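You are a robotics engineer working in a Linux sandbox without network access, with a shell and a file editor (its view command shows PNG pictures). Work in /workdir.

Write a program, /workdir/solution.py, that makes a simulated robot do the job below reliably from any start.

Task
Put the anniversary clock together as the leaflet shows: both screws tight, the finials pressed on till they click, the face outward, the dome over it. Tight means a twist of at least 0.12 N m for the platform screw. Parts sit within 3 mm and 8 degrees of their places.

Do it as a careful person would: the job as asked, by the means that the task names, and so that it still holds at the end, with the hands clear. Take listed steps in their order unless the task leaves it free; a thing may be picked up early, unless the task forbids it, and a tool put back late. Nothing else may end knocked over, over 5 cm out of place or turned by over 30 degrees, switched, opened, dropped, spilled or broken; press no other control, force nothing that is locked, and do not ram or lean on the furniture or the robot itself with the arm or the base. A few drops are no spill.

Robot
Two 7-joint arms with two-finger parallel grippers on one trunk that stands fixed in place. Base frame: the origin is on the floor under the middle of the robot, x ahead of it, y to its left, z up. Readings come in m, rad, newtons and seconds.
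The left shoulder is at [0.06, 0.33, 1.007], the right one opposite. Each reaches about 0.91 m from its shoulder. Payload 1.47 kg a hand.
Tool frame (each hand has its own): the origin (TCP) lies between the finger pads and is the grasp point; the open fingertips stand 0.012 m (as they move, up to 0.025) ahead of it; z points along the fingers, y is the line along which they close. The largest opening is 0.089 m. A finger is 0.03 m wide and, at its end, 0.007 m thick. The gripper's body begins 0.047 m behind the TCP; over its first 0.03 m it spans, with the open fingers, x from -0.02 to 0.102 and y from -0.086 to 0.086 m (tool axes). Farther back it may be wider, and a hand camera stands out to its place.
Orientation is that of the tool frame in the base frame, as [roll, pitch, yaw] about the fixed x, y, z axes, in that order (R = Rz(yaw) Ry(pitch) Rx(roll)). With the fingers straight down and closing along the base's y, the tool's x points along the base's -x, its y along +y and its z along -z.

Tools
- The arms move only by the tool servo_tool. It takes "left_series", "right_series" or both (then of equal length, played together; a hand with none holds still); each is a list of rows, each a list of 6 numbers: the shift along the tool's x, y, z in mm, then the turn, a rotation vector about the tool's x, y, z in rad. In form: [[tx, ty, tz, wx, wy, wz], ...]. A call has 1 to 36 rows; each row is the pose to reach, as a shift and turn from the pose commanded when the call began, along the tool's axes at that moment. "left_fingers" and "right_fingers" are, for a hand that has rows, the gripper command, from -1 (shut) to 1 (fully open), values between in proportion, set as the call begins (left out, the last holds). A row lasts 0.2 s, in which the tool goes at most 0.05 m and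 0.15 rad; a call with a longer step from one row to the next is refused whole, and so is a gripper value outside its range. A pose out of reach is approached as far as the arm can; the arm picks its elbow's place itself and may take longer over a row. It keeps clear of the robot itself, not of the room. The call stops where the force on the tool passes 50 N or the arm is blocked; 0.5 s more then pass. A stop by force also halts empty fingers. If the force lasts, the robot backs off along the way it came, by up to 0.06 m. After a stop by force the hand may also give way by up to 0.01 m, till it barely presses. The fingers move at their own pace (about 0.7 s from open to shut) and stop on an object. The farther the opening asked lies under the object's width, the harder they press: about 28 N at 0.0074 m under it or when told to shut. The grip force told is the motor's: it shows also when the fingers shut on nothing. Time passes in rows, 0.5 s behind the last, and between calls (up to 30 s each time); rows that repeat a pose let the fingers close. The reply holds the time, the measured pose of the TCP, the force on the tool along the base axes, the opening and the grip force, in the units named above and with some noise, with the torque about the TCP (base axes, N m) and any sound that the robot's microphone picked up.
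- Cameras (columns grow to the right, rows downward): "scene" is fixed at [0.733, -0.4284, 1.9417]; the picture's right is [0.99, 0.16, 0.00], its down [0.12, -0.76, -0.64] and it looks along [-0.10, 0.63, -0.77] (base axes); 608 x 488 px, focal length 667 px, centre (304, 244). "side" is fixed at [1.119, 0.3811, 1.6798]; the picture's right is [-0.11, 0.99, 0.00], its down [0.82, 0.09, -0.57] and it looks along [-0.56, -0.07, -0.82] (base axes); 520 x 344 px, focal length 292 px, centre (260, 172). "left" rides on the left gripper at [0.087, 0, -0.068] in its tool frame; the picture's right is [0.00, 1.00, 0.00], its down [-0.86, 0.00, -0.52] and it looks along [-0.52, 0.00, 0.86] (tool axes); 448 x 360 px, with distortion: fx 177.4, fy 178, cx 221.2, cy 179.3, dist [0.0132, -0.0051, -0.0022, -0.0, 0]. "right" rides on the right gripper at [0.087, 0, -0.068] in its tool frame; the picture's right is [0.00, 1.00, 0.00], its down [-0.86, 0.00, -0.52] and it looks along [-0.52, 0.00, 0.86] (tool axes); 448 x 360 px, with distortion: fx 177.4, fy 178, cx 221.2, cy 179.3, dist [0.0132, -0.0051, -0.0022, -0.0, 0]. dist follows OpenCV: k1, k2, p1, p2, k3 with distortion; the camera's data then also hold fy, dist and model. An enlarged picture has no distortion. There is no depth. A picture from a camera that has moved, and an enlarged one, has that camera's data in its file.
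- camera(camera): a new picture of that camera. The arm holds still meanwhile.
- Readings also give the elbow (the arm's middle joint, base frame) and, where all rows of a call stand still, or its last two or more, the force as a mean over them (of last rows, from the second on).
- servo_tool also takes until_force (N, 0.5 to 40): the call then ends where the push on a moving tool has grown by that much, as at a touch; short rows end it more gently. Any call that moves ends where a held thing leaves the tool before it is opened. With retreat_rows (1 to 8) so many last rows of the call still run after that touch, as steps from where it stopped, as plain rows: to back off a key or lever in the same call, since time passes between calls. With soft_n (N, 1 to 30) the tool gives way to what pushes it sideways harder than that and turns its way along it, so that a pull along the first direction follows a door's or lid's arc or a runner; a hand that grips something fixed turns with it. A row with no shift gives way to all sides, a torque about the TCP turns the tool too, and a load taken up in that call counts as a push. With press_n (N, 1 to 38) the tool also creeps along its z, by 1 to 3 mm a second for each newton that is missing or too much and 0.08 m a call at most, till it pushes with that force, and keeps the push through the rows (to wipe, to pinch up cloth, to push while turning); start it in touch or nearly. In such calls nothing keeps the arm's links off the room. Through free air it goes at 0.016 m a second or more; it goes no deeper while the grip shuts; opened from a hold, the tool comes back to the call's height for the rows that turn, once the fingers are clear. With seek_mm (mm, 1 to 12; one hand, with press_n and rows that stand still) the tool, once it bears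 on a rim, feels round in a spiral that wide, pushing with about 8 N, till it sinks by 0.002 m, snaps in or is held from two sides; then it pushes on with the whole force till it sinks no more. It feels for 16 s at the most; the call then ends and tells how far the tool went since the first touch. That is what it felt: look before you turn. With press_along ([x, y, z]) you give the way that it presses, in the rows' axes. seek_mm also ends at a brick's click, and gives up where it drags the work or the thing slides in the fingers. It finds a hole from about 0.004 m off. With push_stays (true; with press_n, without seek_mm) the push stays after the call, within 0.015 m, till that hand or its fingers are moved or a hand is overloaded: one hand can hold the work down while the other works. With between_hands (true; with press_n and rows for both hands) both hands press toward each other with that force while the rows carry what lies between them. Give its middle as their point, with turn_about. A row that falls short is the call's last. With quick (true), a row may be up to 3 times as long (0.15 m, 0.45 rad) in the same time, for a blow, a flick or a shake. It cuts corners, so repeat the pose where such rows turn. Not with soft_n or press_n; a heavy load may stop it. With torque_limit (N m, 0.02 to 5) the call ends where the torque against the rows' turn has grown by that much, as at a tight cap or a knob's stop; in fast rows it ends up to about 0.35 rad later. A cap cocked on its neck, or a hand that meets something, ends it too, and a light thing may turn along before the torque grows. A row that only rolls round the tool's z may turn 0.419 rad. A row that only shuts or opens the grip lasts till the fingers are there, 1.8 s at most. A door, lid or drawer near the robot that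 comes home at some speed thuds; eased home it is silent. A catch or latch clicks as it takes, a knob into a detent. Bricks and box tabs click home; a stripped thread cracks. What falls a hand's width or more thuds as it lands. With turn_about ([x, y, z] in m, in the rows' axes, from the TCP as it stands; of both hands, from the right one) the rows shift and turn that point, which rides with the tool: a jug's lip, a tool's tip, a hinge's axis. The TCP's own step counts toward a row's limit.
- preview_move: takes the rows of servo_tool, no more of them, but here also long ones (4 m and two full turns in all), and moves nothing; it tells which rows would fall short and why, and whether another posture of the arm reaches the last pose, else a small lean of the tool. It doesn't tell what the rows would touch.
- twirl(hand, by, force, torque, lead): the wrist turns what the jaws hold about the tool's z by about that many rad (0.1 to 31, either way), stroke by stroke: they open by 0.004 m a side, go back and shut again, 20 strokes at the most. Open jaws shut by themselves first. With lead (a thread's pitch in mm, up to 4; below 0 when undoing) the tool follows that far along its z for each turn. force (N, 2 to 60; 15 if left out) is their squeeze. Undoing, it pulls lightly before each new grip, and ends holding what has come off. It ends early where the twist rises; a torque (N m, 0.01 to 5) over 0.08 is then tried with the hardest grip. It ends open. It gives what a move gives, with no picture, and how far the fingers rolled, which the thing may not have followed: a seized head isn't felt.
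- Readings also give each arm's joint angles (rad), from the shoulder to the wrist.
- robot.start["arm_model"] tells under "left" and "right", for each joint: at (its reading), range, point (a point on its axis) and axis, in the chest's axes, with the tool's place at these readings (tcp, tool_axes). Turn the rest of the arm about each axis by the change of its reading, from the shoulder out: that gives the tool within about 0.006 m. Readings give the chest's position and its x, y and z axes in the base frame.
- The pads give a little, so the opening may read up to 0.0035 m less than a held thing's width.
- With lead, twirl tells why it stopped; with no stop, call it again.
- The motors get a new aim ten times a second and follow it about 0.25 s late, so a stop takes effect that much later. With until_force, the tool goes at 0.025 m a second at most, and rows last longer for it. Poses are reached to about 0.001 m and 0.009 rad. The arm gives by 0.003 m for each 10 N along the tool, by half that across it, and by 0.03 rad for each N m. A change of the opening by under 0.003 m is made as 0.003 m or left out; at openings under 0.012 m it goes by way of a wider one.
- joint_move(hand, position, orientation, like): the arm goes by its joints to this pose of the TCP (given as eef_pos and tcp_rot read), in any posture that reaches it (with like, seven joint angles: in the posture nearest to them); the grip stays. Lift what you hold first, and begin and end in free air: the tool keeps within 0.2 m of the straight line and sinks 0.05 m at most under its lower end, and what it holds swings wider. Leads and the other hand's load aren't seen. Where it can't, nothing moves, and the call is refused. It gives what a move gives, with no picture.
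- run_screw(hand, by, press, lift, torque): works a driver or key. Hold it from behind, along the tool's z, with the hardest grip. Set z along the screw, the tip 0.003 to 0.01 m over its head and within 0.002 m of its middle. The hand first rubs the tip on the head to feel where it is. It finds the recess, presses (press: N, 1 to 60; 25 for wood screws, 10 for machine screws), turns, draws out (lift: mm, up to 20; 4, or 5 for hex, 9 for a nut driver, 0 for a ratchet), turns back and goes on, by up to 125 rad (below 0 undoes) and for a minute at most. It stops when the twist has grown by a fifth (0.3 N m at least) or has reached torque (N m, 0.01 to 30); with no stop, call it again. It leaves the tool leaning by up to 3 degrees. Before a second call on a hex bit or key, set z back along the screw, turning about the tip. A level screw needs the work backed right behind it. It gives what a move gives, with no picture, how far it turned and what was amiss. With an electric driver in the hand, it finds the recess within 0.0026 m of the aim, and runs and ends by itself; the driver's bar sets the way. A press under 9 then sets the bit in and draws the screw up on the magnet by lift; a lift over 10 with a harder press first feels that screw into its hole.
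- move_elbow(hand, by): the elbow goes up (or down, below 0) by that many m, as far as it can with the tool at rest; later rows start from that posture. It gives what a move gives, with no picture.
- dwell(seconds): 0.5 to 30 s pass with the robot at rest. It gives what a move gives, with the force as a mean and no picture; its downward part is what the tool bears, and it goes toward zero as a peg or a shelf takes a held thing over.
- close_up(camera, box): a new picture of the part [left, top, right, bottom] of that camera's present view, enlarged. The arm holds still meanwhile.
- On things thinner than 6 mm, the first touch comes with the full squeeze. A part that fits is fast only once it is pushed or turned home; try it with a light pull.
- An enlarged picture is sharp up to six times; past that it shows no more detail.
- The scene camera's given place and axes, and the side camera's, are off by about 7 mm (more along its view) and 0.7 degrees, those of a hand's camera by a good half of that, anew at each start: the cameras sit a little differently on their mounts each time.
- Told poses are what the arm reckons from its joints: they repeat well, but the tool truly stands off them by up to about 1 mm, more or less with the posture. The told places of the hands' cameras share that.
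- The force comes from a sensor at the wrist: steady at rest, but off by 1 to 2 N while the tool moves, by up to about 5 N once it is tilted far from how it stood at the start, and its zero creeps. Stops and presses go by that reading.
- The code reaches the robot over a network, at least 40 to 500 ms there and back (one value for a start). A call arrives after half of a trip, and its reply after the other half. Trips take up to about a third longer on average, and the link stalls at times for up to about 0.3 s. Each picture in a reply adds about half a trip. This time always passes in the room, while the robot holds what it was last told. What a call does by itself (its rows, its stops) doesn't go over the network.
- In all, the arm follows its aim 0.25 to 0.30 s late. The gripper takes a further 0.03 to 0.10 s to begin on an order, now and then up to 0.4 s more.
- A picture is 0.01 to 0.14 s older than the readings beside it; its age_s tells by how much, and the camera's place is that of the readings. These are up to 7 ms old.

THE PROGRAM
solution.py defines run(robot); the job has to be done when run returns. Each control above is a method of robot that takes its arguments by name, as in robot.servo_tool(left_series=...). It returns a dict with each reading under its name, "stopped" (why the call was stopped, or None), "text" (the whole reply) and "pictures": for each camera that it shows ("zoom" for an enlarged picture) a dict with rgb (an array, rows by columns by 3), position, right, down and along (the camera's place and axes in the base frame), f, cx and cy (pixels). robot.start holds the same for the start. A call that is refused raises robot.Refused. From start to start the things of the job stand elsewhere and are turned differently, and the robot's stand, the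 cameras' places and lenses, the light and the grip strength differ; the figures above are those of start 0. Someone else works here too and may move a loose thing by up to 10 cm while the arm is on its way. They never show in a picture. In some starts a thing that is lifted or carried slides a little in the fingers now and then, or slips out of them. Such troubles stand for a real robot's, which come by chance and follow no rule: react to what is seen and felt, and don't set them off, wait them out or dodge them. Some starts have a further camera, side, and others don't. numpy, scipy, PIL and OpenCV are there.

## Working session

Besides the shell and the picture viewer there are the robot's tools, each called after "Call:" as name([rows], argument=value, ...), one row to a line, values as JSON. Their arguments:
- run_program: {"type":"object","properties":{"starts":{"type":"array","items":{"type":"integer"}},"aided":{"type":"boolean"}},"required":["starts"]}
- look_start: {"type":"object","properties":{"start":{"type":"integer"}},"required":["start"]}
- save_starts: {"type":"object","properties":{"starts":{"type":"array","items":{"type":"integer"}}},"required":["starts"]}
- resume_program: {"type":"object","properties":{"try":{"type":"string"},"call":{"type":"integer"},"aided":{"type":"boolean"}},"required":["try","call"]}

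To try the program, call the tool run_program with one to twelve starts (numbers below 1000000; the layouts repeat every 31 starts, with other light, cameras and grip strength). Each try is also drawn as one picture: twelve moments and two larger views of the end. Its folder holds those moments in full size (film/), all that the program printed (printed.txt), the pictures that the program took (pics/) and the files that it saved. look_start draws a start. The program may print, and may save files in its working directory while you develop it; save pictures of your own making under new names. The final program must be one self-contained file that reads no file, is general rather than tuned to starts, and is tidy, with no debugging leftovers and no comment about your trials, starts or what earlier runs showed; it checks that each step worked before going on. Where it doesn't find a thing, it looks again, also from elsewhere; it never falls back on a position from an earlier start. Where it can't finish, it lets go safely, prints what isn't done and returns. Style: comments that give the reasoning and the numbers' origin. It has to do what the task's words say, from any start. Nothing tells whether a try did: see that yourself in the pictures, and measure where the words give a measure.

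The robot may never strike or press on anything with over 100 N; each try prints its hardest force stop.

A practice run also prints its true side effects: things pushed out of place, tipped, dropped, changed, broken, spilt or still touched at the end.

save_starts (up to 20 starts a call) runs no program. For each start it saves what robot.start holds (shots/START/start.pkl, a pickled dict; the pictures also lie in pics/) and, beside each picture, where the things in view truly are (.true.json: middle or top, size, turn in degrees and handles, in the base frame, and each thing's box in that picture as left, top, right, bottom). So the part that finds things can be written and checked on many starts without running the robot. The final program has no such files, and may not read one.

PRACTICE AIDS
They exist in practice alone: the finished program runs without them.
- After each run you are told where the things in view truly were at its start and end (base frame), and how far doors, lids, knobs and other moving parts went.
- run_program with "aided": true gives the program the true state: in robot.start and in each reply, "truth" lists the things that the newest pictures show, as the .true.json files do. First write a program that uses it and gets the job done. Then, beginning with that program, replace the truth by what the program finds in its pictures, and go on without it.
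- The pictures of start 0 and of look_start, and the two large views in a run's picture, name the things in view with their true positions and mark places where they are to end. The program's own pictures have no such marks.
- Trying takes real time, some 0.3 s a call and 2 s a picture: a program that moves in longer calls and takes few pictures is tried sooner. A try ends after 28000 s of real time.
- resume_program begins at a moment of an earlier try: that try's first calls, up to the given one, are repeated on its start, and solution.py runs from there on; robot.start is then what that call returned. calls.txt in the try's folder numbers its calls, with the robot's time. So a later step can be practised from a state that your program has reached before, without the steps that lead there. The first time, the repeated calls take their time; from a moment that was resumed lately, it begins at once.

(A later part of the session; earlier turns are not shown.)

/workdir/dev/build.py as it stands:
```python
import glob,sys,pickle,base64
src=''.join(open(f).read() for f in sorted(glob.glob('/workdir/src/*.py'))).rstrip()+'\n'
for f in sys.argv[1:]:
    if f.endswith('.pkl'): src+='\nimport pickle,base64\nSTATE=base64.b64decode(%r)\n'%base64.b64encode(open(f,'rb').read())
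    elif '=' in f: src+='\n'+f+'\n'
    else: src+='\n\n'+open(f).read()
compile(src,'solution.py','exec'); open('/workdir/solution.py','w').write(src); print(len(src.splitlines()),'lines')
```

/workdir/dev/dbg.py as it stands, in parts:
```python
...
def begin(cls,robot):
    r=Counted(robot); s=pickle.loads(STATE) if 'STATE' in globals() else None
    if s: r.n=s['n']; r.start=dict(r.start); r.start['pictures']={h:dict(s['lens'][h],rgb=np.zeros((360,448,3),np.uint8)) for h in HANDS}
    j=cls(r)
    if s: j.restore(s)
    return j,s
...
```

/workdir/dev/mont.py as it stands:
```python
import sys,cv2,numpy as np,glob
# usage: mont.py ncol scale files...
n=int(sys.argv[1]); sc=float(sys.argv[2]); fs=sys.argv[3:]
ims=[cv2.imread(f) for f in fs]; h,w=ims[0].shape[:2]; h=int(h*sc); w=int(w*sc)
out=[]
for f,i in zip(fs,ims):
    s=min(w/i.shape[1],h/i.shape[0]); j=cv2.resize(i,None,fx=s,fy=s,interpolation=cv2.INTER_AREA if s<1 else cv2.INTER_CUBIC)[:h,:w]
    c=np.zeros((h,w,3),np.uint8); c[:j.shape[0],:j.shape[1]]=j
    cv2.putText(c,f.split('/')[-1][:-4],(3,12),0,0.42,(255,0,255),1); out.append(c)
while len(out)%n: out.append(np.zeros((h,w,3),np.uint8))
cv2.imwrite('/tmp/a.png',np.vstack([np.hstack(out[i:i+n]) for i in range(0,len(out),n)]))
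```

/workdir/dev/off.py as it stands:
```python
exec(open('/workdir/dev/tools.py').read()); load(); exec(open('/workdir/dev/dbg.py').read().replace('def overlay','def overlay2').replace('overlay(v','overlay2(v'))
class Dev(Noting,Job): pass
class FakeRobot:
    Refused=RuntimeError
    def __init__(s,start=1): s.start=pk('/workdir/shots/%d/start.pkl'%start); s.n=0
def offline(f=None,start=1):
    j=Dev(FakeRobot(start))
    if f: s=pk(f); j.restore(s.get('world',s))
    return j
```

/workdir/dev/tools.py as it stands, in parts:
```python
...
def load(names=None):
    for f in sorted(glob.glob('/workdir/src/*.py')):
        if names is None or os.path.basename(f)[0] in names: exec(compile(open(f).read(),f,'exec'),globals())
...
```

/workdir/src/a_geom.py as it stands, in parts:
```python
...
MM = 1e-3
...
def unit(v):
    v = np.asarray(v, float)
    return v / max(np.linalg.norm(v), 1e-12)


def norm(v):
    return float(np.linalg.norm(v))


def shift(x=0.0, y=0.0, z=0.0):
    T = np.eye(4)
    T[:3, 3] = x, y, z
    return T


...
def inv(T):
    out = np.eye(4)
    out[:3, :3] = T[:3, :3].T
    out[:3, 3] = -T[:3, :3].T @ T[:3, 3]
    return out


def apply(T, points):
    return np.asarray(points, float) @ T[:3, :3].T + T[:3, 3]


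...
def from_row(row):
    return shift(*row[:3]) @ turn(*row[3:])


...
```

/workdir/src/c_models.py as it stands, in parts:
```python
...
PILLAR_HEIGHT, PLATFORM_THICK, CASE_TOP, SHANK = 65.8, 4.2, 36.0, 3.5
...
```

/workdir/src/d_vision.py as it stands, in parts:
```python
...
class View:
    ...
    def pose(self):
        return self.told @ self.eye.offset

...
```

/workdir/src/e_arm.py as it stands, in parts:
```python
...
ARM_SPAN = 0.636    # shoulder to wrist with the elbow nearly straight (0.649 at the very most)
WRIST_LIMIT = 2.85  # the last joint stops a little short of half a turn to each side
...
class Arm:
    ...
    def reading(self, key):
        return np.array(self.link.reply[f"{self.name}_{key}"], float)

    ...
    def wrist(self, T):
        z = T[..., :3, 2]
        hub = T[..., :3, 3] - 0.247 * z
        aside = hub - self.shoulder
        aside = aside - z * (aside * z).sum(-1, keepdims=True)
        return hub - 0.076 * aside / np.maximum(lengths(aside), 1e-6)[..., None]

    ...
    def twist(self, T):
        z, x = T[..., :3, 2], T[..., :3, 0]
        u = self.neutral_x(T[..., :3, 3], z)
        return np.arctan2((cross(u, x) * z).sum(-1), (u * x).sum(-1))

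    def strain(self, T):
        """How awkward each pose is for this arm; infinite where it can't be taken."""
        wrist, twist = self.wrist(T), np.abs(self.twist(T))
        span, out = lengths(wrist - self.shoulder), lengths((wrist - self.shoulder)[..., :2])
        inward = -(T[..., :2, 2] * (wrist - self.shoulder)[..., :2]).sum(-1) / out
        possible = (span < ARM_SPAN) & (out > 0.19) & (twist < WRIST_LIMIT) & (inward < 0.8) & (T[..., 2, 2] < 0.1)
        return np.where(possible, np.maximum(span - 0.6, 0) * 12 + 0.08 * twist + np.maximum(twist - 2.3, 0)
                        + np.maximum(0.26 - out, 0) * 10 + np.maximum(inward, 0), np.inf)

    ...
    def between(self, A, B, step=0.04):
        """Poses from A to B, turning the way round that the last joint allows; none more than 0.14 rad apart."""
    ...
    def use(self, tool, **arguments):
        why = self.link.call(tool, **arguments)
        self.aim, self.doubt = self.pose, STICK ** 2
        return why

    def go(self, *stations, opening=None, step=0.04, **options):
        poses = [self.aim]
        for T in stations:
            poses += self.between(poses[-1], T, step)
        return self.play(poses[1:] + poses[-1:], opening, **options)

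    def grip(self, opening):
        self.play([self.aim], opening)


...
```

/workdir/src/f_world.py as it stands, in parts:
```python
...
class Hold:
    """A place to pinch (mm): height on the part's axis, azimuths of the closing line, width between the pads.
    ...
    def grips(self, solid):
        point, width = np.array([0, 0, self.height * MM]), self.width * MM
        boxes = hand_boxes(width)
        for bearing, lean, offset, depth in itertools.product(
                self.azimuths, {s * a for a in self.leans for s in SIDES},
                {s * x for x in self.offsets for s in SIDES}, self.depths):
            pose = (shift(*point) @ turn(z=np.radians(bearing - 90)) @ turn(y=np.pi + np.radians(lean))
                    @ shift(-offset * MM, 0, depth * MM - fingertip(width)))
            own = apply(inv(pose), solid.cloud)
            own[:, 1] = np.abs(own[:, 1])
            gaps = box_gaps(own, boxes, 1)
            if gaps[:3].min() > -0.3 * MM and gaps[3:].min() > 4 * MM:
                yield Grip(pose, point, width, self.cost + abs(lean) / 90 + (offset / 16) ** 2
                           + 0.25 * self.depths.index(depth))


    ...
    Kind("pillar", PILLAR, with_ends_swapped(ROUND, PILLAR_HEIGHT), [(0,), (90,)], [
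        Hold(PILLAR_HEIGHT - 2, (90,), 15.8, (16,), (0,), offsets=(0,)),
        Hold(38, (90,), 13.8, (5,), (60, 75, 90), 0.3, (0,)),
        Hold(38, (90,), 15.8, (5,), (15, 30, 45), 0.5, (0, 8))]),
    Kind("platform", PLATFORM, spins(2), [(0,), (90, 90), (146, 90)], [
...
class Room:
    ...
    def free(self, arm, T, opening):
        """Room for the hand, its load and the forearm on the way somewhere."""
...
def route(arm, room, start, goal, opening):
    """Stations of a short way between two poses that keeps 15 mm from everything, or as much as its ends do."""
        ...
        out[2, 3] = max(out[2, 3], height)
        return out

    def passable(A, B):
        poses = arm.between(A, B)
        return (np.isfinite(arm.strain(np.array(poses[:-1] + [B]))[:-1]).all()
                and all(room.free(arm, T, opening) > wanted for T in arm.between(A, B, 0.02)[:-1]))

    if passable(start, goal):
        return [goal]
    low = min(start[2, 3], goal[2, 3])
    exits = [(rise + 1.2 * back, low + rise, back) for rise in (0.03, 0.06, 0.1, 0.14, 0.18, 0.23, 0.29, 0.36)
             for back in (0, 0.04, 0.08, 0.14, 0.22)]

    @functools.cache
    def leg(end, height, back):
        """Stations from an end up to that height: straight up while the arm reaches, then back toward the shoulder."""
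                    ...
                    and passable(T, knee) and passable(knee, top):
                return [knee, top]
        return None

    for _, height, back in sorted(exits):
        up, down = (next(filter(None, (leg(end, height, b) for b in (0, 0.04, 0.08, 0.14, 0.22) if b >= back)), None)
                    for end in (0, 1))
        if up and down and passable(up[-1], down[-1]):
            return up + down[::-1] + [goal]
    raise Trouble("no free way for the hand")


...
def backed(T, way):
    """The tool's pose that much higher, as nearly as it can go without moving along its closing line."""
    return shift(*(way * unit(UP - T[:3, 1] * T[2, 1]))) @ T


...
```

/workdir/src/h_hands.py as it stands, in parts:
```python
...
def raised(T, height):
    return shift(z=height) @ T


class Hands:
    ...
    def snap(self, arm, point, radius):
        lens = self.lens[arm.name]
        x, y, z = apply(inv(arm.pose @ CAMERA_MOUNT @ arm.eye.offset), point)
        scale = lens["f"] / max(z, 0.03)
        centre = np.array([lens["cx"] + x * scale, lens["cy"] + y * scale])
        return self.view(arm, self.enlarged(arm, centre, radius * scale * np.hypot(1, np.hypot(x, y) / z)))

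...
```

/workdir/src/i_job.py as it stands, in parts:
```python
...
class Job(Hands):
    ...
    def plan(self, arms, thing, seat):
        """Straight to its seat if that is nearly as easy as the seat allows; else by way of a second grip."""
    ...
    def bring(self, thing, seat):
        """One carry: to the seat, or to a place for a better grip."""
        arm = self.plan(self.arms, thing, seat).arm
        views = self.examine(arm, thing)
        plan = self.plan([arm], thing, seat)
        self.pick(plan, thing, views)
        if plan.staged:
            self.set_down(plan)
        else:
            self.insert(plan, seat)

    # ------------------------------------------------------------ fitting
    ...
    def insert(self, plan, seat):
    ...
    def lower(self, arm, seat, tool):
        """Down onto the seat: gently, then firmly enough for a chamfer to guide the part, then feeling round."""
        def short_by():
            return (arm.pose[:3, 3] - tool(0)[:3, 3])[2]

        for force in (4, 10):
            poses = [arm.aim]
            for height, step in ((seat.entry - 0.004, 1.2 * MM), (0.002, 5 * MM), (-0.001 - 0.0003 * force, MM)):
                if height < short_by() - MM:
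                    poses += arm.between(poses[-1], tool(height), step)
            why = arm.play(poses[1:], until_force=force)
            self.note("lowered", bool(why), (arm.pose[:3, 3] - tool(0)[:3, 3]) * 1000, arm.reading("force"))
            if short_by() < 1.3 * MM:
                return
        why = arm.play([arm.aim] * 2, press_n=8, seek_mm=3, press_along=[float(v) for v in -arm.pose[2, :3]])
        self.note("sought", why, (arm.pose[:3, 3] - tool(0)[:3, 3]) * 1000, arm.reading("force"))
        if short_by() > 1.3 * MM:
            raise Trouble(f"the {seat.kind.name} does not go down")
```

View /tmp/a.png

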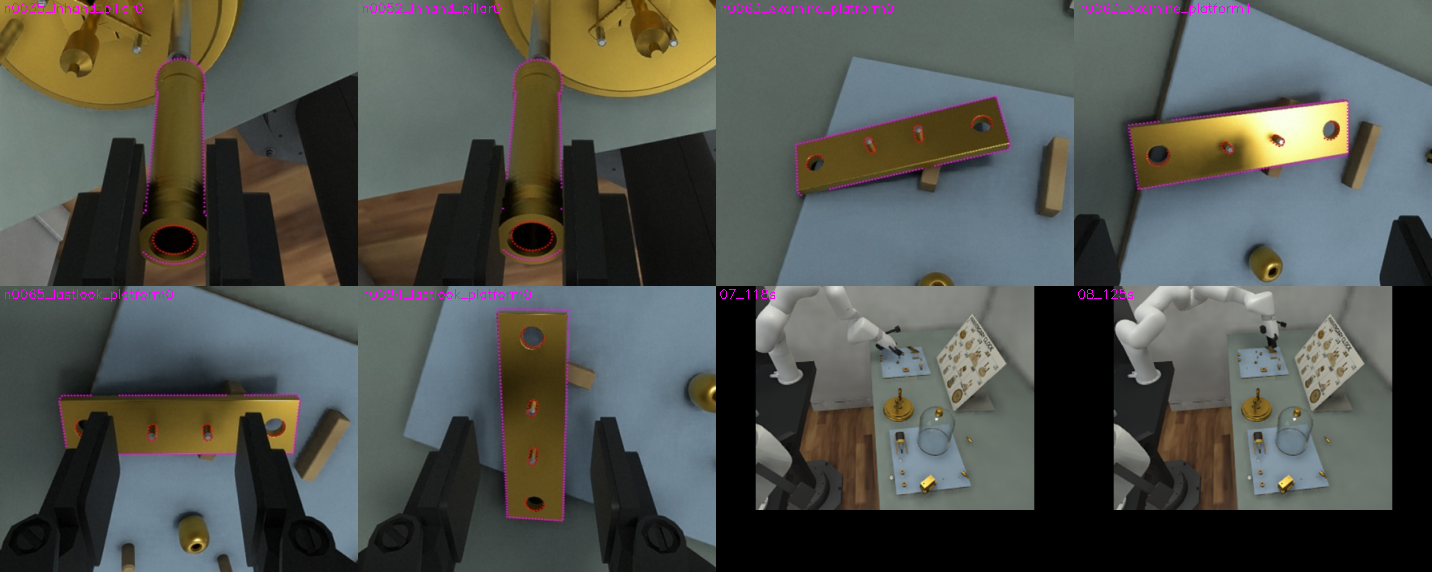

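```bash
cd /workdir && python - <<'E'
import json,glob
for s in (0,2,4,7,13,18):
    T={}
    for f in glob.glob(f'shots/{s}/pics/*.true.json'):
        for t in json.load(open(f))['things']: T[(t['name'],tuple(t['centre']))]=t
    print(s,[(k,t['centre'],t['yaw'],t['size']) for (k,c),t in T.items() if 'board' in k or 'leaf' in k or 'driver' in k or 'table' in k], len(T))
import collections
C=collections.Counter()
for s in range(20):
    for f in glob.glob(f'shots/{s}/pics/*.true.json'):
        for t in json.load(open(f))['things']: C[t['name']]+=1
print(C)
E
```

```text
0 [('pendulum board', [0.286, 0.674, 0.751], -42.0, [0.27, 0.26, 0.022])] 16
2 [] 16
4 [('stubby screwdriver', [0.555, -0.055, 0.764], -89.0, [0.095, 0.036, 0.033])] 16
7 [] 16
13 [('pendulum board', [0.276, 0.676, 0.751], -45.0, [0.27, 0.26, 0.022]), ('stubby screwdriver', [0.601, 0.233, 0.764], -45.0, [0.095, 0.036, 0.033])] 16
18 [('pendulum board', [0.225, 0.715, 0.751], -43.0, [0.27, 0.26, 0.022])] 16
Counter({'pendulum weight': 312, 'pillar': 160, 'finial': 160, 'platform screw': 128, 'clock base': 80, 'pendulum': 80, 'platform': 80, 'clock movement': 80, 'clock face': 80, 'clear dome': 80, 'stubby screwdriver': 28, 'pendulum board': 12})
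```

```bash
cd /workdir && cat > /tmp/t.py <<'E'
exec(open('/workdir/dev/off.py').read())
j=offline('/workdir/runs/021_start1/s0078_seat7.pkl'); seat=j.seats[7]; th=[p for p in j.world.parts if p.kind.name=='platform'][0]
arm=j.arms[0]; plan=j.plan([arm],th,seat)
start=backed(plan.taken@plan.grip.pose,.04); arm.held=th,inv(plan.grip.pose); goal=raised(plan.put@plan.grip.pose,seat.entry+.025)
room=j.room(arm)
for T in (start,goal): print(T[:3,3],T[:3,2],arm.strain(T),arm.twist(T),norm(arm.wrist(T)-arm.shoulder),room.free(arm,T,.028))
for T in arm.between(start,goal): print(T[:3,3]*1000,arm.strain(T),'%.3f %.3f'%(norm(arm.wrist(T)-arm.shoulder),room.free(arm,T,.028)))
E
python /tmp/t.py
```

```text
#0 t=0 plan platform right 0.0584 left 1.4817 False [  -0.36    0.     25.54    0.   2967.06    0.  ]
[0.75 0.5  0.82] [ 0.14 -0.32 -0.94] 0.3936625546975372 1.581660728614936 0.6222608080340285 0.034535948213263466
[0.61 0.03 0.89] [-0.05 -0.17 -0.98] 0.11264651694259412 1.4080814617824264 0.5498712847582987 0.021959998414453438
[735.67 463.89 823.13] 0.1624459532386465 0.603 0.036
[724.83 428.04 828.34] 0.12439649808202553 0.586 0.033
[714.   392.2  833.56] 0.12332831797844086 0.570 0.025
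[703.17 356.36 838.77] 0.12226013787485618 0.557 0.036
[692.33 320.51 843.99] 0.12119195777127152 0.546 0.046
[681.5  284.67 849.2 ] 0.12012377766768684 0.538 0.059
[670.67 248.83 854.42] 0.11905559756410217 0.532 0.068
[659.83 212.98 859.64] 0.11798741746051748 0.528 0.079
[649.   177.14 864.85] 0.11691923735693281 0.527 0.047
[638.16 141.3  870.07] 0.11585105725334813 0.529 0.017
[627.33 105.45 875.28] 0.11478287714976347 0.533 0.012
[616.5   69.61 880.5 ] 0.11371469704617879 0.540 0.016
[605.66  33.77 885.71] 0.11264651694259412 0.550 0.022
```

```bash
cd /workdir && cat >> /tmp/t.py <<'E'
t=time.time()
try: print([T[:3,3] for T in route(arm,room,start,goal,.028)])
except Trouble as e: print(e)
print(time.time()-t)
for h in (.03,.06,.1): 
  for b in (0,.04,.08):
    T=raised(start,h); T[:3,3]+=b*unit((arm.shoulder-T[:3,3])*[1,1,0]); print(h,b,arm.strain(T),room.free(arm,T,.028))
E
python /tmp/t.py | tail -11
```

```text
[array([0.75, 0.5 , 0.85]), array([0.75, 0.5 , 0.85]), array([0.61, 0.03, 0.89]), array([0.61, 0.03, 0.89]), array([0.61, 0.03, 0.89])]
0.0880589485168457
0.03 0 0.4255404330730368 0.064052843883937
0.03 0.04 0.1271212183935558 0.05995083166751731
0.03 0.08 0.12778516521289063 0.05991393561889595
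0.06 0 0.47425063861812644 0.09378821982197205
0.06 0.04 0.1271212183935558 0.08765369623575286
0.06 0.08 0.12778516521289063 0.08855755094001581
0.1 0 inf 0.1332116554570927
0.1 0.04 0.1271212183935558 0.1253028661092462
0.1 0.08 0.12778516521289063 0.12608515910796653
```

```bash
cd /workdir && cat > /tmp/t.py <<'E'
exec(open('/workdir/dev/off.py').read())
j=offline('/workdir/runs/021_start1/s0078_seat7.pkl'); seat=j.seats[7]; th=[p for p in j.world.parts if p.kind.name=='platform'][0]
arm=j.arms[0]; rng=np.random.default_rng(0); P0=th.pose; j.note=lambda *a:None
for k in range(12):
    arm.held=None; th.pose=P0@from_row(rng.normal(0,1,6)*[.001,.001,.0005,.01,.01,.01])
    plan=j.plan([arm],th,seat)
    start=backed(plan.taken@plan.grip.pose,.04); arm.held=th,inv(plan.grip.pose); goal=raised(plan.put@plan.grip.pose,seat.entry+.025)
    room=j.room(arm)
    try: route(arm,room,start,goal,.028); ok='ok'
    except Trouble as e: ok='FAIL'
    print(ok,[ '%.2f %.2f %.3f %.3f'%(arm.strain(T),arm.twist(T),norm(arm.wrist(T)-arm.shoulder),room.free(arm,T,.028)) for T in (start,goal)])
E
python /tmp/t.py; tail -5 runs/021_start1/calls.txt
```

```text
ok ['0.39 1.58 0.622 0.035', '0.11 1.41 0.550 0.022']
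ok ['0.52 -1.68 0.632 0.034', '0.11 1.39 0.552 0.022']
ok ['0.43 1.52 0.626 0.034', '0.11 1.33 0.560 0.022']
ok ['0.42 -1.69 0.624 0.034', '0.11 1.39 0.552 0.022']
ok ['0.50 -1.68 0.630 0.034', '0.11 1.39 0.552 0.022']
ok ['0.37 1.58 0.620 0.034', '0.11 1.41 0.550 0.022']
ok ['0.33 1.57 0.617 0.034', '0.11 1.41 0.550 0.022']
ok ['0.50 -1.71 0.631 0.035', '0.11 1.39 0.552 0.022']
ok ['0.53 -1.69 0.633 0.035', '0.11 1.39 0.552 0.022']
ok ['0.38 1.53 0.622 0.034', '0.11 1.33 0.560 0.022']
ok ['0.40 1.58 0.623 0.036', '0.11 1.41 0.550 0.022']
ok ['0.49 1.57 0.630 0.035', '0.11 1.41 0.550 0.022']
84 148.4 s close_up
85 149.8 s servo_tool
86 151.7 s servo_tool
87 152.7 s servo_tool
88 154.8 s servo_tool
```

```bash
cd /workdir && python - <<'E'
p='src/e_arm.py'; s=open(p).read()
s=s.replace('''    def strain(self, T):
        """How awkward each pose is for this arm; infinite where it can't be taken."""''','''    def strain(self, T, slack=0):
        """How awkward each pose is for this arm; infinite where it can't be taken.

        Plans keep off the limits; slack (up to 1) gives that margin back, for poses that came out a little off.
        """''')
s=s.replace("        possible = (span < ARM_SPAN) & (out > 0.19) & (twist < WRIST_LIMIT) & (inward < 0.8) & (T[..., 2, 2] < 0.1)\n",
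"        possible = ((span < ARM_SPAN + 0.008 * slack) & (out > 0.19 - 0.02 * slack) & (twist < WRIST_LIMIT + 0.1 * slack)\n                    & (inward < 0.8 + 0.1 * slack) & (T[..., 2, 2] < 0.1 + 0.1 * slack))\n")
open(p,'w').write(s)
p='src/f_world.py'; s=open(p).read()
a=s.index("    def passable(A, B):"); b=s.index("    if passable(start, goal):")
s=s[:a]+'''    def passable(A, B):
        poses = arm.between(A, B, 0.02)
        return np.allclose(A, B) or (np.isfinite(arm.strain(np.array(poses), 1)).all()
                                     and all(room.free(arm, T, opening) > wanted for T in poses[::-1]))

'''+s[b:]
s=s.replace('''            if all(np.isfinite(arm.strain(S)) and room.free(arm, S, opening) > wanted for S in (knee, top)) \\
                    and passable(T, knee) and passable(knee, top):
                return [knee, top]''','''            if passable(knee, top) and passable(T, knee):
                return [knee, top]''')
s=s.replace('''            return up + down[::-1] + [goal]
''','''            stations = [start] + up + down[::-1] + [goal]
            return [B for A, B in zip(stations, stations[1:]) if not np.allclose(A, B)]
''')
s=s.replace("Hold(PILLAR_HEIGHT - 2, (90,), 15.8, (16,)","Hold(PILLAR_HEIGHT - 2, (90,), 15.2, (16,)").replace("Hold(38, (90,), 15.8, (5,), (15","Hold(38, (90,), 15.2, (5,), (15")
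s=s.replace("if gaps[:3].min() > -0.3 * MM and","if gaps[:3].min() > -0.4 * MM and")
open(p,'w').write(s)
p='src/i_job.py'; s=open(p).read()
s=s.replace("(-0.001 - 0.0003 * force, MM)","(-0.003 - 0.0003 * force, MM)")
s=s.replace('''            self.insert(plan, seat)
''','''            self.insert(plan, seat)
''')
open(p,'w').write(s)
E
python dev/build.py dev/dbg.py dev/p1.py runs/021_start1/s0059_seat7.pkl "SEATS=[7,8]"
```

```text
1495 lines
```

Call:
resume_program(try="runs/021_start1", call=59, aided=true)

```text
start 1: the program crashed; ended at 199 s after 39 calls; force stops 0; side effects: ck screw0 is still touched; picture: runs/022_start1/film.png
truly, at the start (base frame, m): clock base middle [0.605, 0.03, 0.788], turned 75.0 degrees; pendulum middle [0.699, 0.225, 0.771], turned -103.0 degrees; pendulum weight middle [0.554, 0.402, 0.756], turned 38.0 degrees; pendulum weight middle [0.556, 0.458, 0.756], turned -72.0 degrees; pendulum weight middle [0.644, 0.371, 0.756], turned -66.0 degrees; pendulum weight middle [0.685, 0.451, 0.756], turned -96.0 degrees; pillar middle [0.66, 0.48, 0.781], turned -90.0 degrees; pillar middle [0.66, 0.42, 0.781], turned -90.0 degrees; platform middle [0.751, 0.485, 0.762], turned -68.0 degrees; clock movement middle [0.659, -0.34, 0.769], turned 31.0 degrees; clock face middle [0.765, 0.315, 0.776], turned -90.0 degrees; clear dome middle [0.721, -0.163, 0.845], turned -113.0 degrees; platform screw middle [0.58, -0.229, 0.752], turned 109.0 degrees; platform screw middle [0.539, -0.291, 0.744], turned 162.0 degrees; finial middle [0.8, -0.317, 0.754], turned -61.0 degrees; finial middle [0.868, -0.168, 0.746], turned 114.0 degrees
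truly, at the end (base frame, m): clock base middle [0.605, 0.03, 0.788], turned 75.0 degrees; pendulum middle [0.604, 0.03, 0.797], turned -105.0 degrees; pillar middle [0.615, 0.07, 0.798], turned -119.0 degrees; pillar middle [0.594, -0.011, 0.798], turned -117.0 degrees; platform middle [0.605, 0.03, 0.837], turned -105.0 degrees; clock movement middle [0.659, -0.34, 0.769], turned 31.0 degrees; clock face middle [0.765, 0.315, 0.776], turned -90.0 degrees; clear dome middle [0.721, -0.163, 0.845], turned -113.0 degrees; platform screw middle [0.594, -0.011, 0.839], turned 68.0 degrees; platform screw middle [0.539, -0.291, 0.744], turned 162.0 degrees; finial middle [0.8, -0.317, 0.754], turned -149.0 degrees; finial middle [0.868, -0.168, 0.746], turned 114.0 degrees; stubby screwdriver middle [0.59, -0.16, 0.764], turned -90.0 degrees; clock board middle [0.68, -0.22, 0.75], turned -90.0 degrees; clock leaflet middle [0.961, 0.19, 0.873], turned -93.0 degrees; pendulum board middle [0.68, 0.39, 0.751], turned -90.0 degrees
.05 -1.   -0.97  3.8  -3.97]
#72 t=134 base base [604.7  29.8 787.9] tilt 0.0 0.9099 [ 0.06 -0.14  0.09  0.03  0.02  3.14]
#73 t=135 line up [-0.11 -0.07 -0.09]
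#74 t=137 lowered True [ 0.69 -0.23  4.51] [0.  0.4 0.4]
#75 t=140 lowered True [ 0.39 -0.33  4.21] [-0.1  0.5  0.3]
   #76 servo_tool heard None stopped stopped in row 2 (left hand): it sank and bears again, or is held from two sides; the commanded pose is now the measured one
#76 t=154 sought stopped in row 2 (left hand): it sank and bears again, or is held from two sides; the commanded pose is now the measured one [-0.21  0.27 -0.19] [-1.3  0.5  0.4]
#78 t=156 plan screw right 1.4812 right 1.5859 False [    0.       0.      29.02    -0.   -3141.59    -0.  ]
#83 t=169 examine screw [ 579.7 -229.   753.1] tilt 6.7 0.8212
#83 t=169 plan screw right 1.4812 right 1.78 False [    5.       0.      29.02    -0.   -3141.59    -0.  ]
#85 t=173 last look screw [ 579.7 -229.2  753.2] tilt 7.2 0.8588 0.9048
#88 t=178 grip screw 0.009 0.0088 [-0.16 -0.02 -0.7  -1.78  1.08 -1.51]
#91 t=184 in hand screw [594.2 -10.4 850.3] tilt 0.2 0.6415 [ 0.2  -0.07  0.66  0.13 -2.74 -0.01]
#92 t=184 base base [604.8  29.8 788.1] tilt 0.0 0.8832 [-0.01 -0.09  0.2  -0.05  0.02  9.76]
#93 t=186 line up [ 0.6  -0.76 -0.38]
#94 t=187 line up [-0.2   0.34  0.22]
#95 t=189 line up [-0.1  -0.26 -0.28]
#96 t=191 lowered True [-0.25  0.15  3.23] [ 0.  -0.4  0.6]
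#97 t=193 lowered True [ 0.55 -0.05  4.53] [ 0.  -0.1  1.3]
   #98 servo_tool heard None stopped stopped in row 2 (right hand): the held thing left the tool; the commanded pose is now the measured one
#98 t=199 sought stopped in row 2 (right hand): the held thing left the tool; the commanded pose is now the measured one [ 0.95 -4.25  4.73] [ 0.  -0.4  0.7]
TROUBLE the screw does not go down
Traceback (most recent call last):
  File "solution.py", line 1483, in run
    try: j.bring(th,seat)
         ~~~~~~~^^^^^^^^^
  File "solution.py", line 1328, in bring
    self.insert(plan, seat)
    ~~~~~~~~~~~^^^^^^^^^^^^
  File "solution.py", line 1370, in insert
    self.lower(arm, seat, tool)
    ~~~~~~~~~~^^^^^^^^^^^^^^^^^
  File "solution.py", line 1393, in lower
    raise Trouble(f"the {seat.kind.name} does not go down")
<run_path>.Trouble: the screw does not go down
```

```bash
cd /workdir && R=runs/022_start1; head -9 $R/printed.txt | cut -c1-200; ls $R/*.pkl; python dev/mont.py 4 0.8 $R/n0071*.jpg $R/n0072*.jpg $R/n0083*.jpg $R/n0085*.jpg $R/n0091*.jpg $R/n0092*.jpg
cat > dev/e1.py <<'E'
class Dev(Noting,Job): pass
def run(robot):
    j,s=begin(Dev,robot); arm=j.arms[1]
    P=arm.pose; c=apply(P,[5*MM,0,.029]); 
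    def pic(n,r=.018):
        v=j.snap(arm,c+[0,0,.005],r); cv2.imwrite(n+'.png',v.rgb[:,:,::-1])
        t=j.robot.truth; t=t['things'] if isinstance(t,dict) else t
        print(n,[(x['centre'],x['yaw'],x['tilt']) for x in t if 'screw' in x['name'] and 'driver' not in x['name']][:1],(arm.pose[:3,3]-P[:3,3])*1000,arm.opening,arm.reading('ft_torque'))
    pic('a'); arm.grip(.016); pic('b')
    G=shift(*(c-apply(P,[0,0,.029])))@P
    arm.go(raised(G,.01)); pic('c'); arm.go(raised(G,.0003),step=.003); arm.grip(0.001); pic('d')
    for k in range(3):
        arm.use('twirl',hand='right',by=6.28,lead=.8,force=20,torque=.16); print(j.link.reply['text'][-400:]); pic('e%d'%k)
E
python dev/build.py dev/dbg.py dev/e1.py $R/s0078_seat8.pkl
```

```text
#59 t=112 plan platform right 0.0584 left 2.1815 False [ -12.53   -0.     29.46 2130.16 2130.16  186.36]
#63 t=120 examine platform [750.  484.9 760.7] tilt 10.2 0.877
#63 t=120 plan platform right 0.0584 left 2.1939 False [ -12.53   -0.     29.46 2130.16 2130.16  186.36]
#65 t=123 last look platform [750.  484.8 760.9] tilt 10.2 0.7795 0.6835
#68 t=128 grip platform 0.0276 0.028 [ 0.57 -0.56 -1.4   0.44  3.91 -3.33]
#71 t=134 in hand platform [604.2  29.2 855.1] tilt 0.4 0.7054 [ 0.82  0.05 -1.   -0.97  3.8  -3.97]
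#72 t=134 base base [604.7  29.8 787.9] tilt 0.0 0.9099 [ 0.06 -0.14  0.09  0.03  0.02  3.14]
#73 t=135 line up [-0.11 -0.07 -0.09]
#74 t=137 lowered True [ 0.69 -0.23  4.51] [0.  0.4 0.4]
runs/022_start1/s0059_seat7.pkl
runs/022_start1/s0078_seat8.pkl
1464 lines
```

View /tmp/a.png

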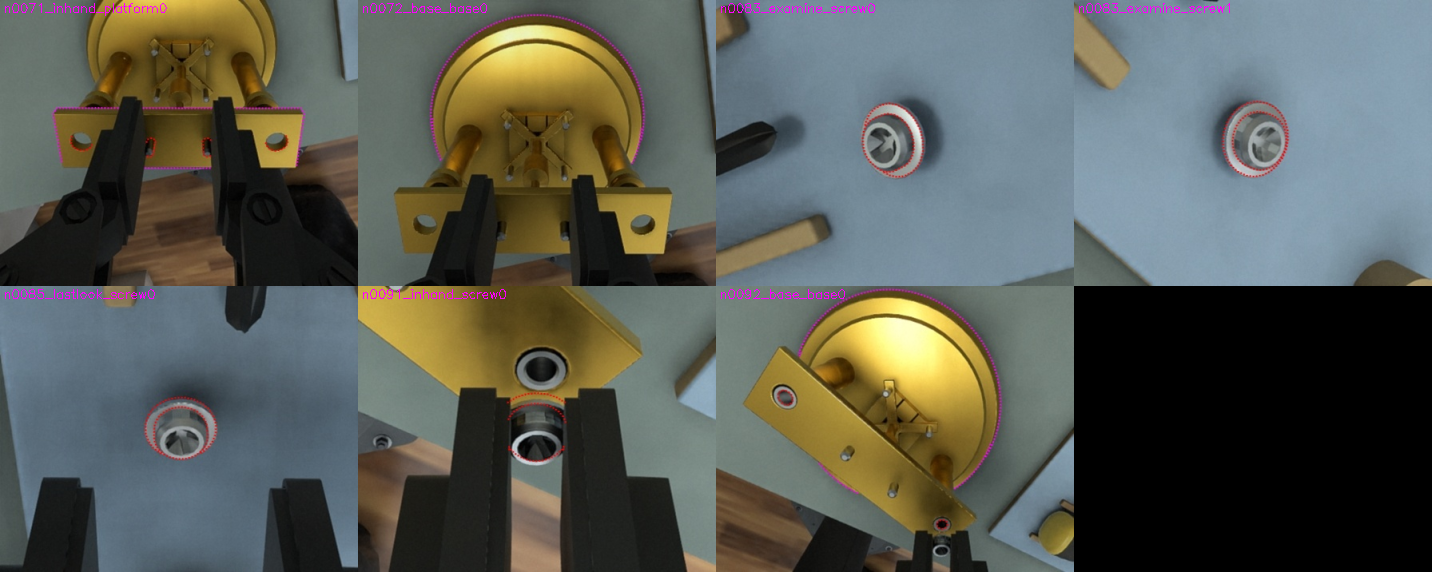

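Call:
resume_program(try="runs/022_start1", call=96, aided=true)

```text
start 1: the program ran to its end; ended at 213 s after 14 calls; force stops 0; side effects: none; picture: runs/023_start1/film.png
truly, at the start (base frame, m): clock base middle [0.605, 0.03, 0.788], turned 75.0 degrees; pendulum middle [0.699, 0.225, 0.771], turned -103.0 degrees; pendulum weight middle [0.554, 0.402, 0.756], turned 38.0 degrees; pendulum weight middle [0.556, 0.458, 0.756], turned -72.0 degrees; pendulum weight middle [0.644, 0.371, 0.756], turned -66.0 degrees; pendulum weight middle [0.685, 0.451, 0.756], turned -96.0 degrees; pillar middle [0.66, 0.48, 0.781], turned -90.0 degrees; pillar middle [0.66, 0.42, 0.781], turned -90.0 degrees; platform middle [0.751, 0.485, 0.762], turned -68.0 degrees; clock movement middle [0.659, -0.34, 0.769], turned 31.0 degrees; clock face middle [0.765, 0.315, 0.776], turned -90.0 degrees; clear dome middle [0.721, -0.163, 0.845], turned -113.0 degrees; platform screw middle [0.58, -0.229, 0.752], turned 109.0 degrees; platform screw middle [0.539, -0.291, 0.744], turned 162.0 degrees; finial middle [0.8, -0.317, 0.754], turned -61.0 degrees; finial middle [0.868, -0.168, 0.746], turned 114.0 degrees
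truly, at the end (base frame, m): clock base middle [0.605, 0.03, 0.788], turned 75.0 degrees; pendulum middle [0.604, 0.03, 0.797], turned -105.0 degrees; pendulum weight middle [0.554, 0.402, 0.756], turned 38.0 degrees; pillar middle [0.615, 0.07, 0.798], turned -119.0 degrees; pillar middle [0.594, -0.011, 0.798], turned -117.0 degrees; platform middle [0.605, 0.03, 0.837], turned -105.0 degrees; clock movement middle [0.659, -0.34, 0.769], turned 31.0 degrees; clock face middle [0.765, 0.315, 0.776], turned -90.0 degrees; clear dome middle [0.721, -0.163, 0.845], turned -113.0 degrees; platform screw middle [0.539, -0.291, 0.744], turned 162.0 degrees; finial middle [0.8, -0.317, 0.754], turned -149.0 degrees; finial middle [0.868, -0.168, 0.746], turned 114.0 degrees; stubby screwdriver middle [0.59, -0.16, 0.764], turned -90.0 degrees; clock board middle [0.68, -0.22, 0.75], turned -90.0 degrees; clock leaflet middle [0.961, 0.19, 0.873], turned -93.0 degrees; pendulum board middle [0.68, 0.39, 0.751], turned -90.0 degrees
a [([0.594, -0.011, 0.839], 66.0, 0)] [0. 0. 0.] 0.0088 [ 0.07  0.01 -0.01]
b [([0.594, -0.011, 0.839], 68.0, 0)] [ 0.4 -0.2 -0.1] 0.0161 [0.05 0.   0.  ]
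c [([0.594, -0.011, 0.839], 68.0, 0)] [ 4.2  2.2 10. ] 0.0161 [ 0.03 -0.01 -0.01]
d [([0.594, -0.011, 0.839], 68.0, 0)] [4.9 2.6 1.6] 0.0 [ 0.04 -0.01  0.01]
   #87 twirl {'hand': 'right', 'by': 6.28, 'lead': 0.8, 'force': 20, 'torque': 0.16} -> {'stopped': 'it turns too hard, or the strokes slip, at about 0.01 N m', 't': 207.9, 'fingers rolled': 0.017, 'strokes': 2}
ight_ft_torque: [0.08, -0.01, -0.01]
right_gripper_width: 0.0129
right_finger_force: 0.1
right_joint angles: [0.946, 0.675, -0.546, 1.48, 0.374, 1.087, -0.091]
right_elbow: [0.21, -0.1687, 1.2082]
chest position: [-0.0002, -0.0, 1.0071]
chest axes: [[1.0, 0.0, 0.0], [0.0, 1.0, 0.0], [0.0, 0.0, 1.0]]
fingers rolled: 0.017
strokes: 2
stopped: it turns too hard, or the strokes slip, at about 0.01 N m
e0 [([0.594, -0.011, 0.839], 68.0, 0)] [4.7 2.7 1.7] 0.0129 [ 0.08 -0.01 -0.01]
   #89 twirl {'hand': 'right', 'by': 6.28, 'lead': 0.8, 'force': 20, 'torque': 0.16} -> {'stopped': 'the jaws are shut, and hold nothing', 't': 210.6, 'fingers rolled': 0.0, 'strokes': 0}
rce: [-0.19, -0.31, -0.18]
right_ft_torque: [0.04, -0.01, 0.0]
right_gripper_width: 0.0
right_finger_force: 22.6
right_joint angles: [0.946, 0.675, -0.546, 1.48, 0.374, 1.087, -0.091]
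right_elbow: [0.21, -0.1687, 1.2082]
chest position: [-0.0002, -0.0, 1.0071]
chest axes: [[1.0, 0.0, 0.0], [0.0, 1.0, 0.0], [0.0, 0.0, 1.0]]
fingers rolled: 0.0
strokes: 0
stopped: the jaws are shut, and hold nothing
e1 [([0.594, -0.011, 0.839], 68.0, 0)] [4.6 2.7 1.7] 0.0 [ 0.04 -0.01  0.  ]
   #91 twirl {'hand': 'right', 'by': 6.28, 'lead': 0.8, 'force': 20, 'torque': 0.16} -> {'stopped': 'the jaws are shut, and hold nothing', 't': 212.9, 'fingers rolled': 0.0, 'strokes': 0}
rce: [-0.16, -0.33, -0.21]
right_ft_torque: [0.06, 0.0, -0.01]
right_gripper_width: 0.0
right_finger_force: 22.3
right_joint angles: [0.946, 0.675, -0.546, 1.48, 0.374, 1.087, -0.091]
right_elbow: [0.21, -0.1687, 1.2082]
chest position: [-0.0002, -0.0, 1.0071]
chest axes: [[1.0, 0.0, 0.0], [0.0, 1.0, 0.0], [0.0, 0.0, 1.0]]
fingers rolled: 0.0
strokes: 0
stopped: the jaws are shut, and hold nothing
e2 [([0.594, -0.011, 0.839], 68.0, 0)] [4.6 2.7 1.7] 0.0 [ 0.06  0.   -0.01]
```

```bash
cd /workdir && R=runs/023_start1; python dev/mont.py 3 1.0 $R/a.png $R/b.png $R/c.png $R/d.png $R/e0.png $R/e1.png
```

```text
(no output)
```

View /tmp/a.png

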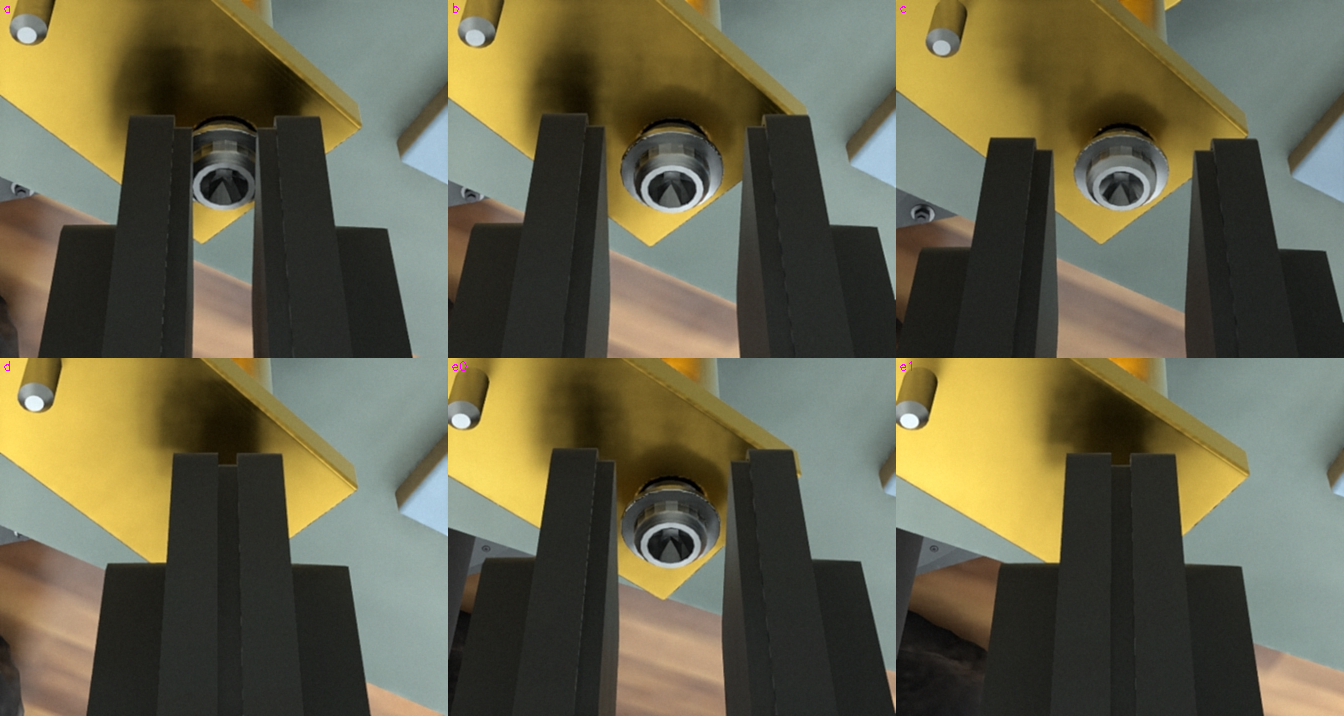

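```bash
cd /workdir && cat > dev/e1.py <<'E'
class Dev(Noting,Job): pass
def run(robot):
    j,s=begin(Dev,robot); arm=j.arms[1]
    P=arm.pose; c=apply(P,[5*MM,0,.029]); print(P[:3,3])
    def st(n): print(n,(arm.pose[:3,3]-G[:3,3])*1000,'w %.1f'%(arm.opening*1000),arm.reading('force'),arm.reading('finger_force'))
    G=shift(*(c-apply(P,[0,0,.029])))@P
    arm.grip(.016); arm.go(raised(G,.01)); arm.go(raised(G,.006),opening=0); arm.grip(0)
    arm.go(raised(G,-.004),step=.0005,until_force=3); st('top of screw')
    arm.go(raised(G,.006)); arm.grip(.0105); st('open')
    arm.go(raised(G,-.004),step=.0005,until_force=3); st('flange')
    arm.go(raised(G,.006)); arm.grip(.016)
    arm.go(raised(G,-.01),step=.0005,until_force=3); st('platform')
    for h in (-4,-3,-2,-1.5,-1,-.5,0,.5):
        arm.go(raised(G,h*MM),step=.001); st('  at %.1f'%h); arm.grip(0); arm.grip(0); st('    shut'); arm.grip(.016)
E
python dev/build.py dev/dbg.py dev/e1.py runs/022_start1/s0078_seat8.pkl
```

```text
1465 lines
```

Call:
resume_program(try="runs/022_start1", call=96)

```text
start 1: the program ran to its end; ended at 247 s after 43 calls; force stops 0; side effects: none; picture: runs/024_start1/film.png
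truly, at the start (base frame, m): clock base middle [0.605, 0.03, 0.788], turned 75.0 degrees; pendulum middle [0.699, 0.225, 0.771], turned -103.0 degrees; pendulum weight middle [0.554, 0.402, 0.756], turned 38.0 degrees; pendulum weight middle [0.556, 0.458, 0.756], turned -72.0 degrees; pendulum weight middle [0.644, 0.371, 0.756], turned -66.0 degrees; pendulum weight middle [0.685, 0.451, 0.756], turned -96.0 degrees; pillar middle [0.66, 0.48, 0.781], turned -90.0 degrees; pillar middle [0.66, 0.42, 0.781], turned -90.0 degrees; platform middle [0.751, 0.485, 0.762], turned -68.0 degrees; clock movement middle [0.659, -0.34, 0.769], turned 31.0 degrees; clock face middle [0.765, 0.315, 0.776], turned -90.0 degrees; clear dome middle [0.721, -0.163, 0.845], turned -113.0 degrees; platform screw middle [0.58, -0.229, 0.752], turned 109.0 degrees; platform screw middle [0.539, -0.291, 0.744], turned 162.0 degrees; finial middle [0.8, -0.317, 0.754], turned -61.0 degrees; finial middle [0.868, -0.168, 0.746], turned 114.0 degrees
truly, at the end (base frame, m): clock base middle [0.604, 0.03, 0.788], turned 75.0 degrees; pendulum middle [0.604, 0.029, 0.797], turned -105.0 degrees; pendulum weight middle [0.554, 0.402, 0.756], turned 38.0 degrees; pendulum weight middle [0.556, 0.458, 0.756], turned -72.0 degrees; pillar middle [0.615, 0.07, 0.798], turned -120.0 degrees; pillar middle [0.593, -0.011, 0.798], turned -117.0 degrees; platform middle [0.605, 0.03, 0.837], turned -105.0 degrees; clock movement middle [0.659, -0.34, 0.769], turned 31.0 degrees; clock face middle [0.765, 0.315, 0.776], turned -90.0 degrees; clear dome middle [0.721, -0.163, 0.845], turned -113.0 degrees; platform screw middle [0.593, -0.011, 0.839], turned 65.0 degrees; platform screw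 middle [0.539, -0.291, 0.744], turned 162.0 degrees; finial middle [0.8, -0.317, 0.754], turned -149.0 degrees; finial middle [0.868, -0.168, 0.746], turned 114.0 degrees; stubby screwdriver middle [0.59, -0.16, 0.764], turned -90.0 degrees; clock board middle [0.68, -0.22, 0.75], turned -90.0 degrees
[ 0.59 -0.01  0.87]
top of screw [0.49 0.06 1.69] w 0.0 [ 0.  -0.4  0.9] 22.0
open [0.39 0.06 5.69] w 10.9 [-0.2 -0.4  0.3] 0.0
flange [-0.11 -0.24 -1.61] w 11.2 [-0.1 -0.3  0.8] 0.4
platform [-0.21 -0.24 -4.81] w 16.1 [-0.1 -0.1  0.6] 0.1
  at -4.0 [-0.21 -0.34 -3.71] w 16.1 [-0.1  0.  -0.1] 0.2
    shut [-0.11 -0.44 -3.71] w 12.3 [ 0.2 -0.8  0. ] 28.0
  at -3.0 [ 0.39  0.36 -3.31] w 16.1 [ 0.4 -0.5  0. ] 0.1
    shut [ 0.39 -0.04 -3.31] w 12.3 [ 0.6 -1.2  0. ] 27.6
  at -2.0 [ 0.29  0.06 -2.31] w 16.1 [ 0.5  0.  -0.4] 0.0
    shut [ 0.29  0.16 -0.71] w 8.8 [-0.1 -0.3  2.4] 28.2
  at -1.5 [-0.11 -0.14 -2.01] w 15.7 [-0.2  0.3 -0.1] 0.0
    shut [ 0.09  0.06 -0.71] w 8.8 [0.2 0.  2.7] 28.3
  at -1.0 [-0.41  0.16 -1.91] w 15.7 [ 0.3 -0.2  0.4] 0.0
    shut [-0.01  0.06 -0.41] w 8.8 [ 0.3 -0.7  2.8] 28.3
  at -0.5 [-0.11  0.26 -0.41] w 15.7 [ 0.4 -0.1  0.1] 0.0
    shut [-0.21  0.06 -0.71] w 8.8 [ 0.1 -0.8  0. ] 28.3
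  at 0.0 [-0.21  0.06 -0.71] w 15.7 [ 0.3 -0.2  0.1] 0.0
    shut [-0.21  0.06 -0.71] w 8.8 [ 0.3 -0.1  0. ] 28.1
  at 0.5 [0.19 0.06 0.29] w 15.7 [ 0.3 -0.1  0. ] 0.1
    shut [0.09 0.16 1.49] w 0.0 [0.1 0.4 2.4] 22.3
```

```bash
cd /workdir
cat > dev/e1.py <<'E'
class Dev(Noting,Job): pass
def run(robot):
    j,s=begin(Dev,robot); arm=j.arms[1]
    P=arm.pose; c=apply(P,[5*MM,0,.029])
    G=shift(*(c-apply(P,[0,0,.029])))@P
    def pic(n,r=.018):
        v=j.snap(arm,c+[0,0,.005],r); cv2.imwrite(n+'.png',v.rgb[:,:,::-1])
        t=j.robot.truth; t=t['things'] if isinstance(t,dict) else t
        print(n,[(x['centre'],x['yaw'],x['tilt']) for x in t if 'screw' in x['name'] and 'driver' not in x['name']][:1],(arm.pose[:3,3]-G[:3,3])*1000,'%.1f'%(arm.opening*1000),arm.reading('ft_torque'),arm.reading('force'),arm.reading('joint angles')[-1])
    arm.grip(.016); arm.go(raised(G,.01)); arm.go(raised(G,-.0015),step=.003); arm.grip(0.001); pic('d')
    for k in range(6):
        arm.use('twirl',hand='right',by=6.28,lead=.8,force=20,torque=.2); pic('e%d'%k)
E
python dev/build.py dev/dbg.py dev/e1.py runs/022_start1/s0078_seat8.pkl
```

```text
1463 lines
```

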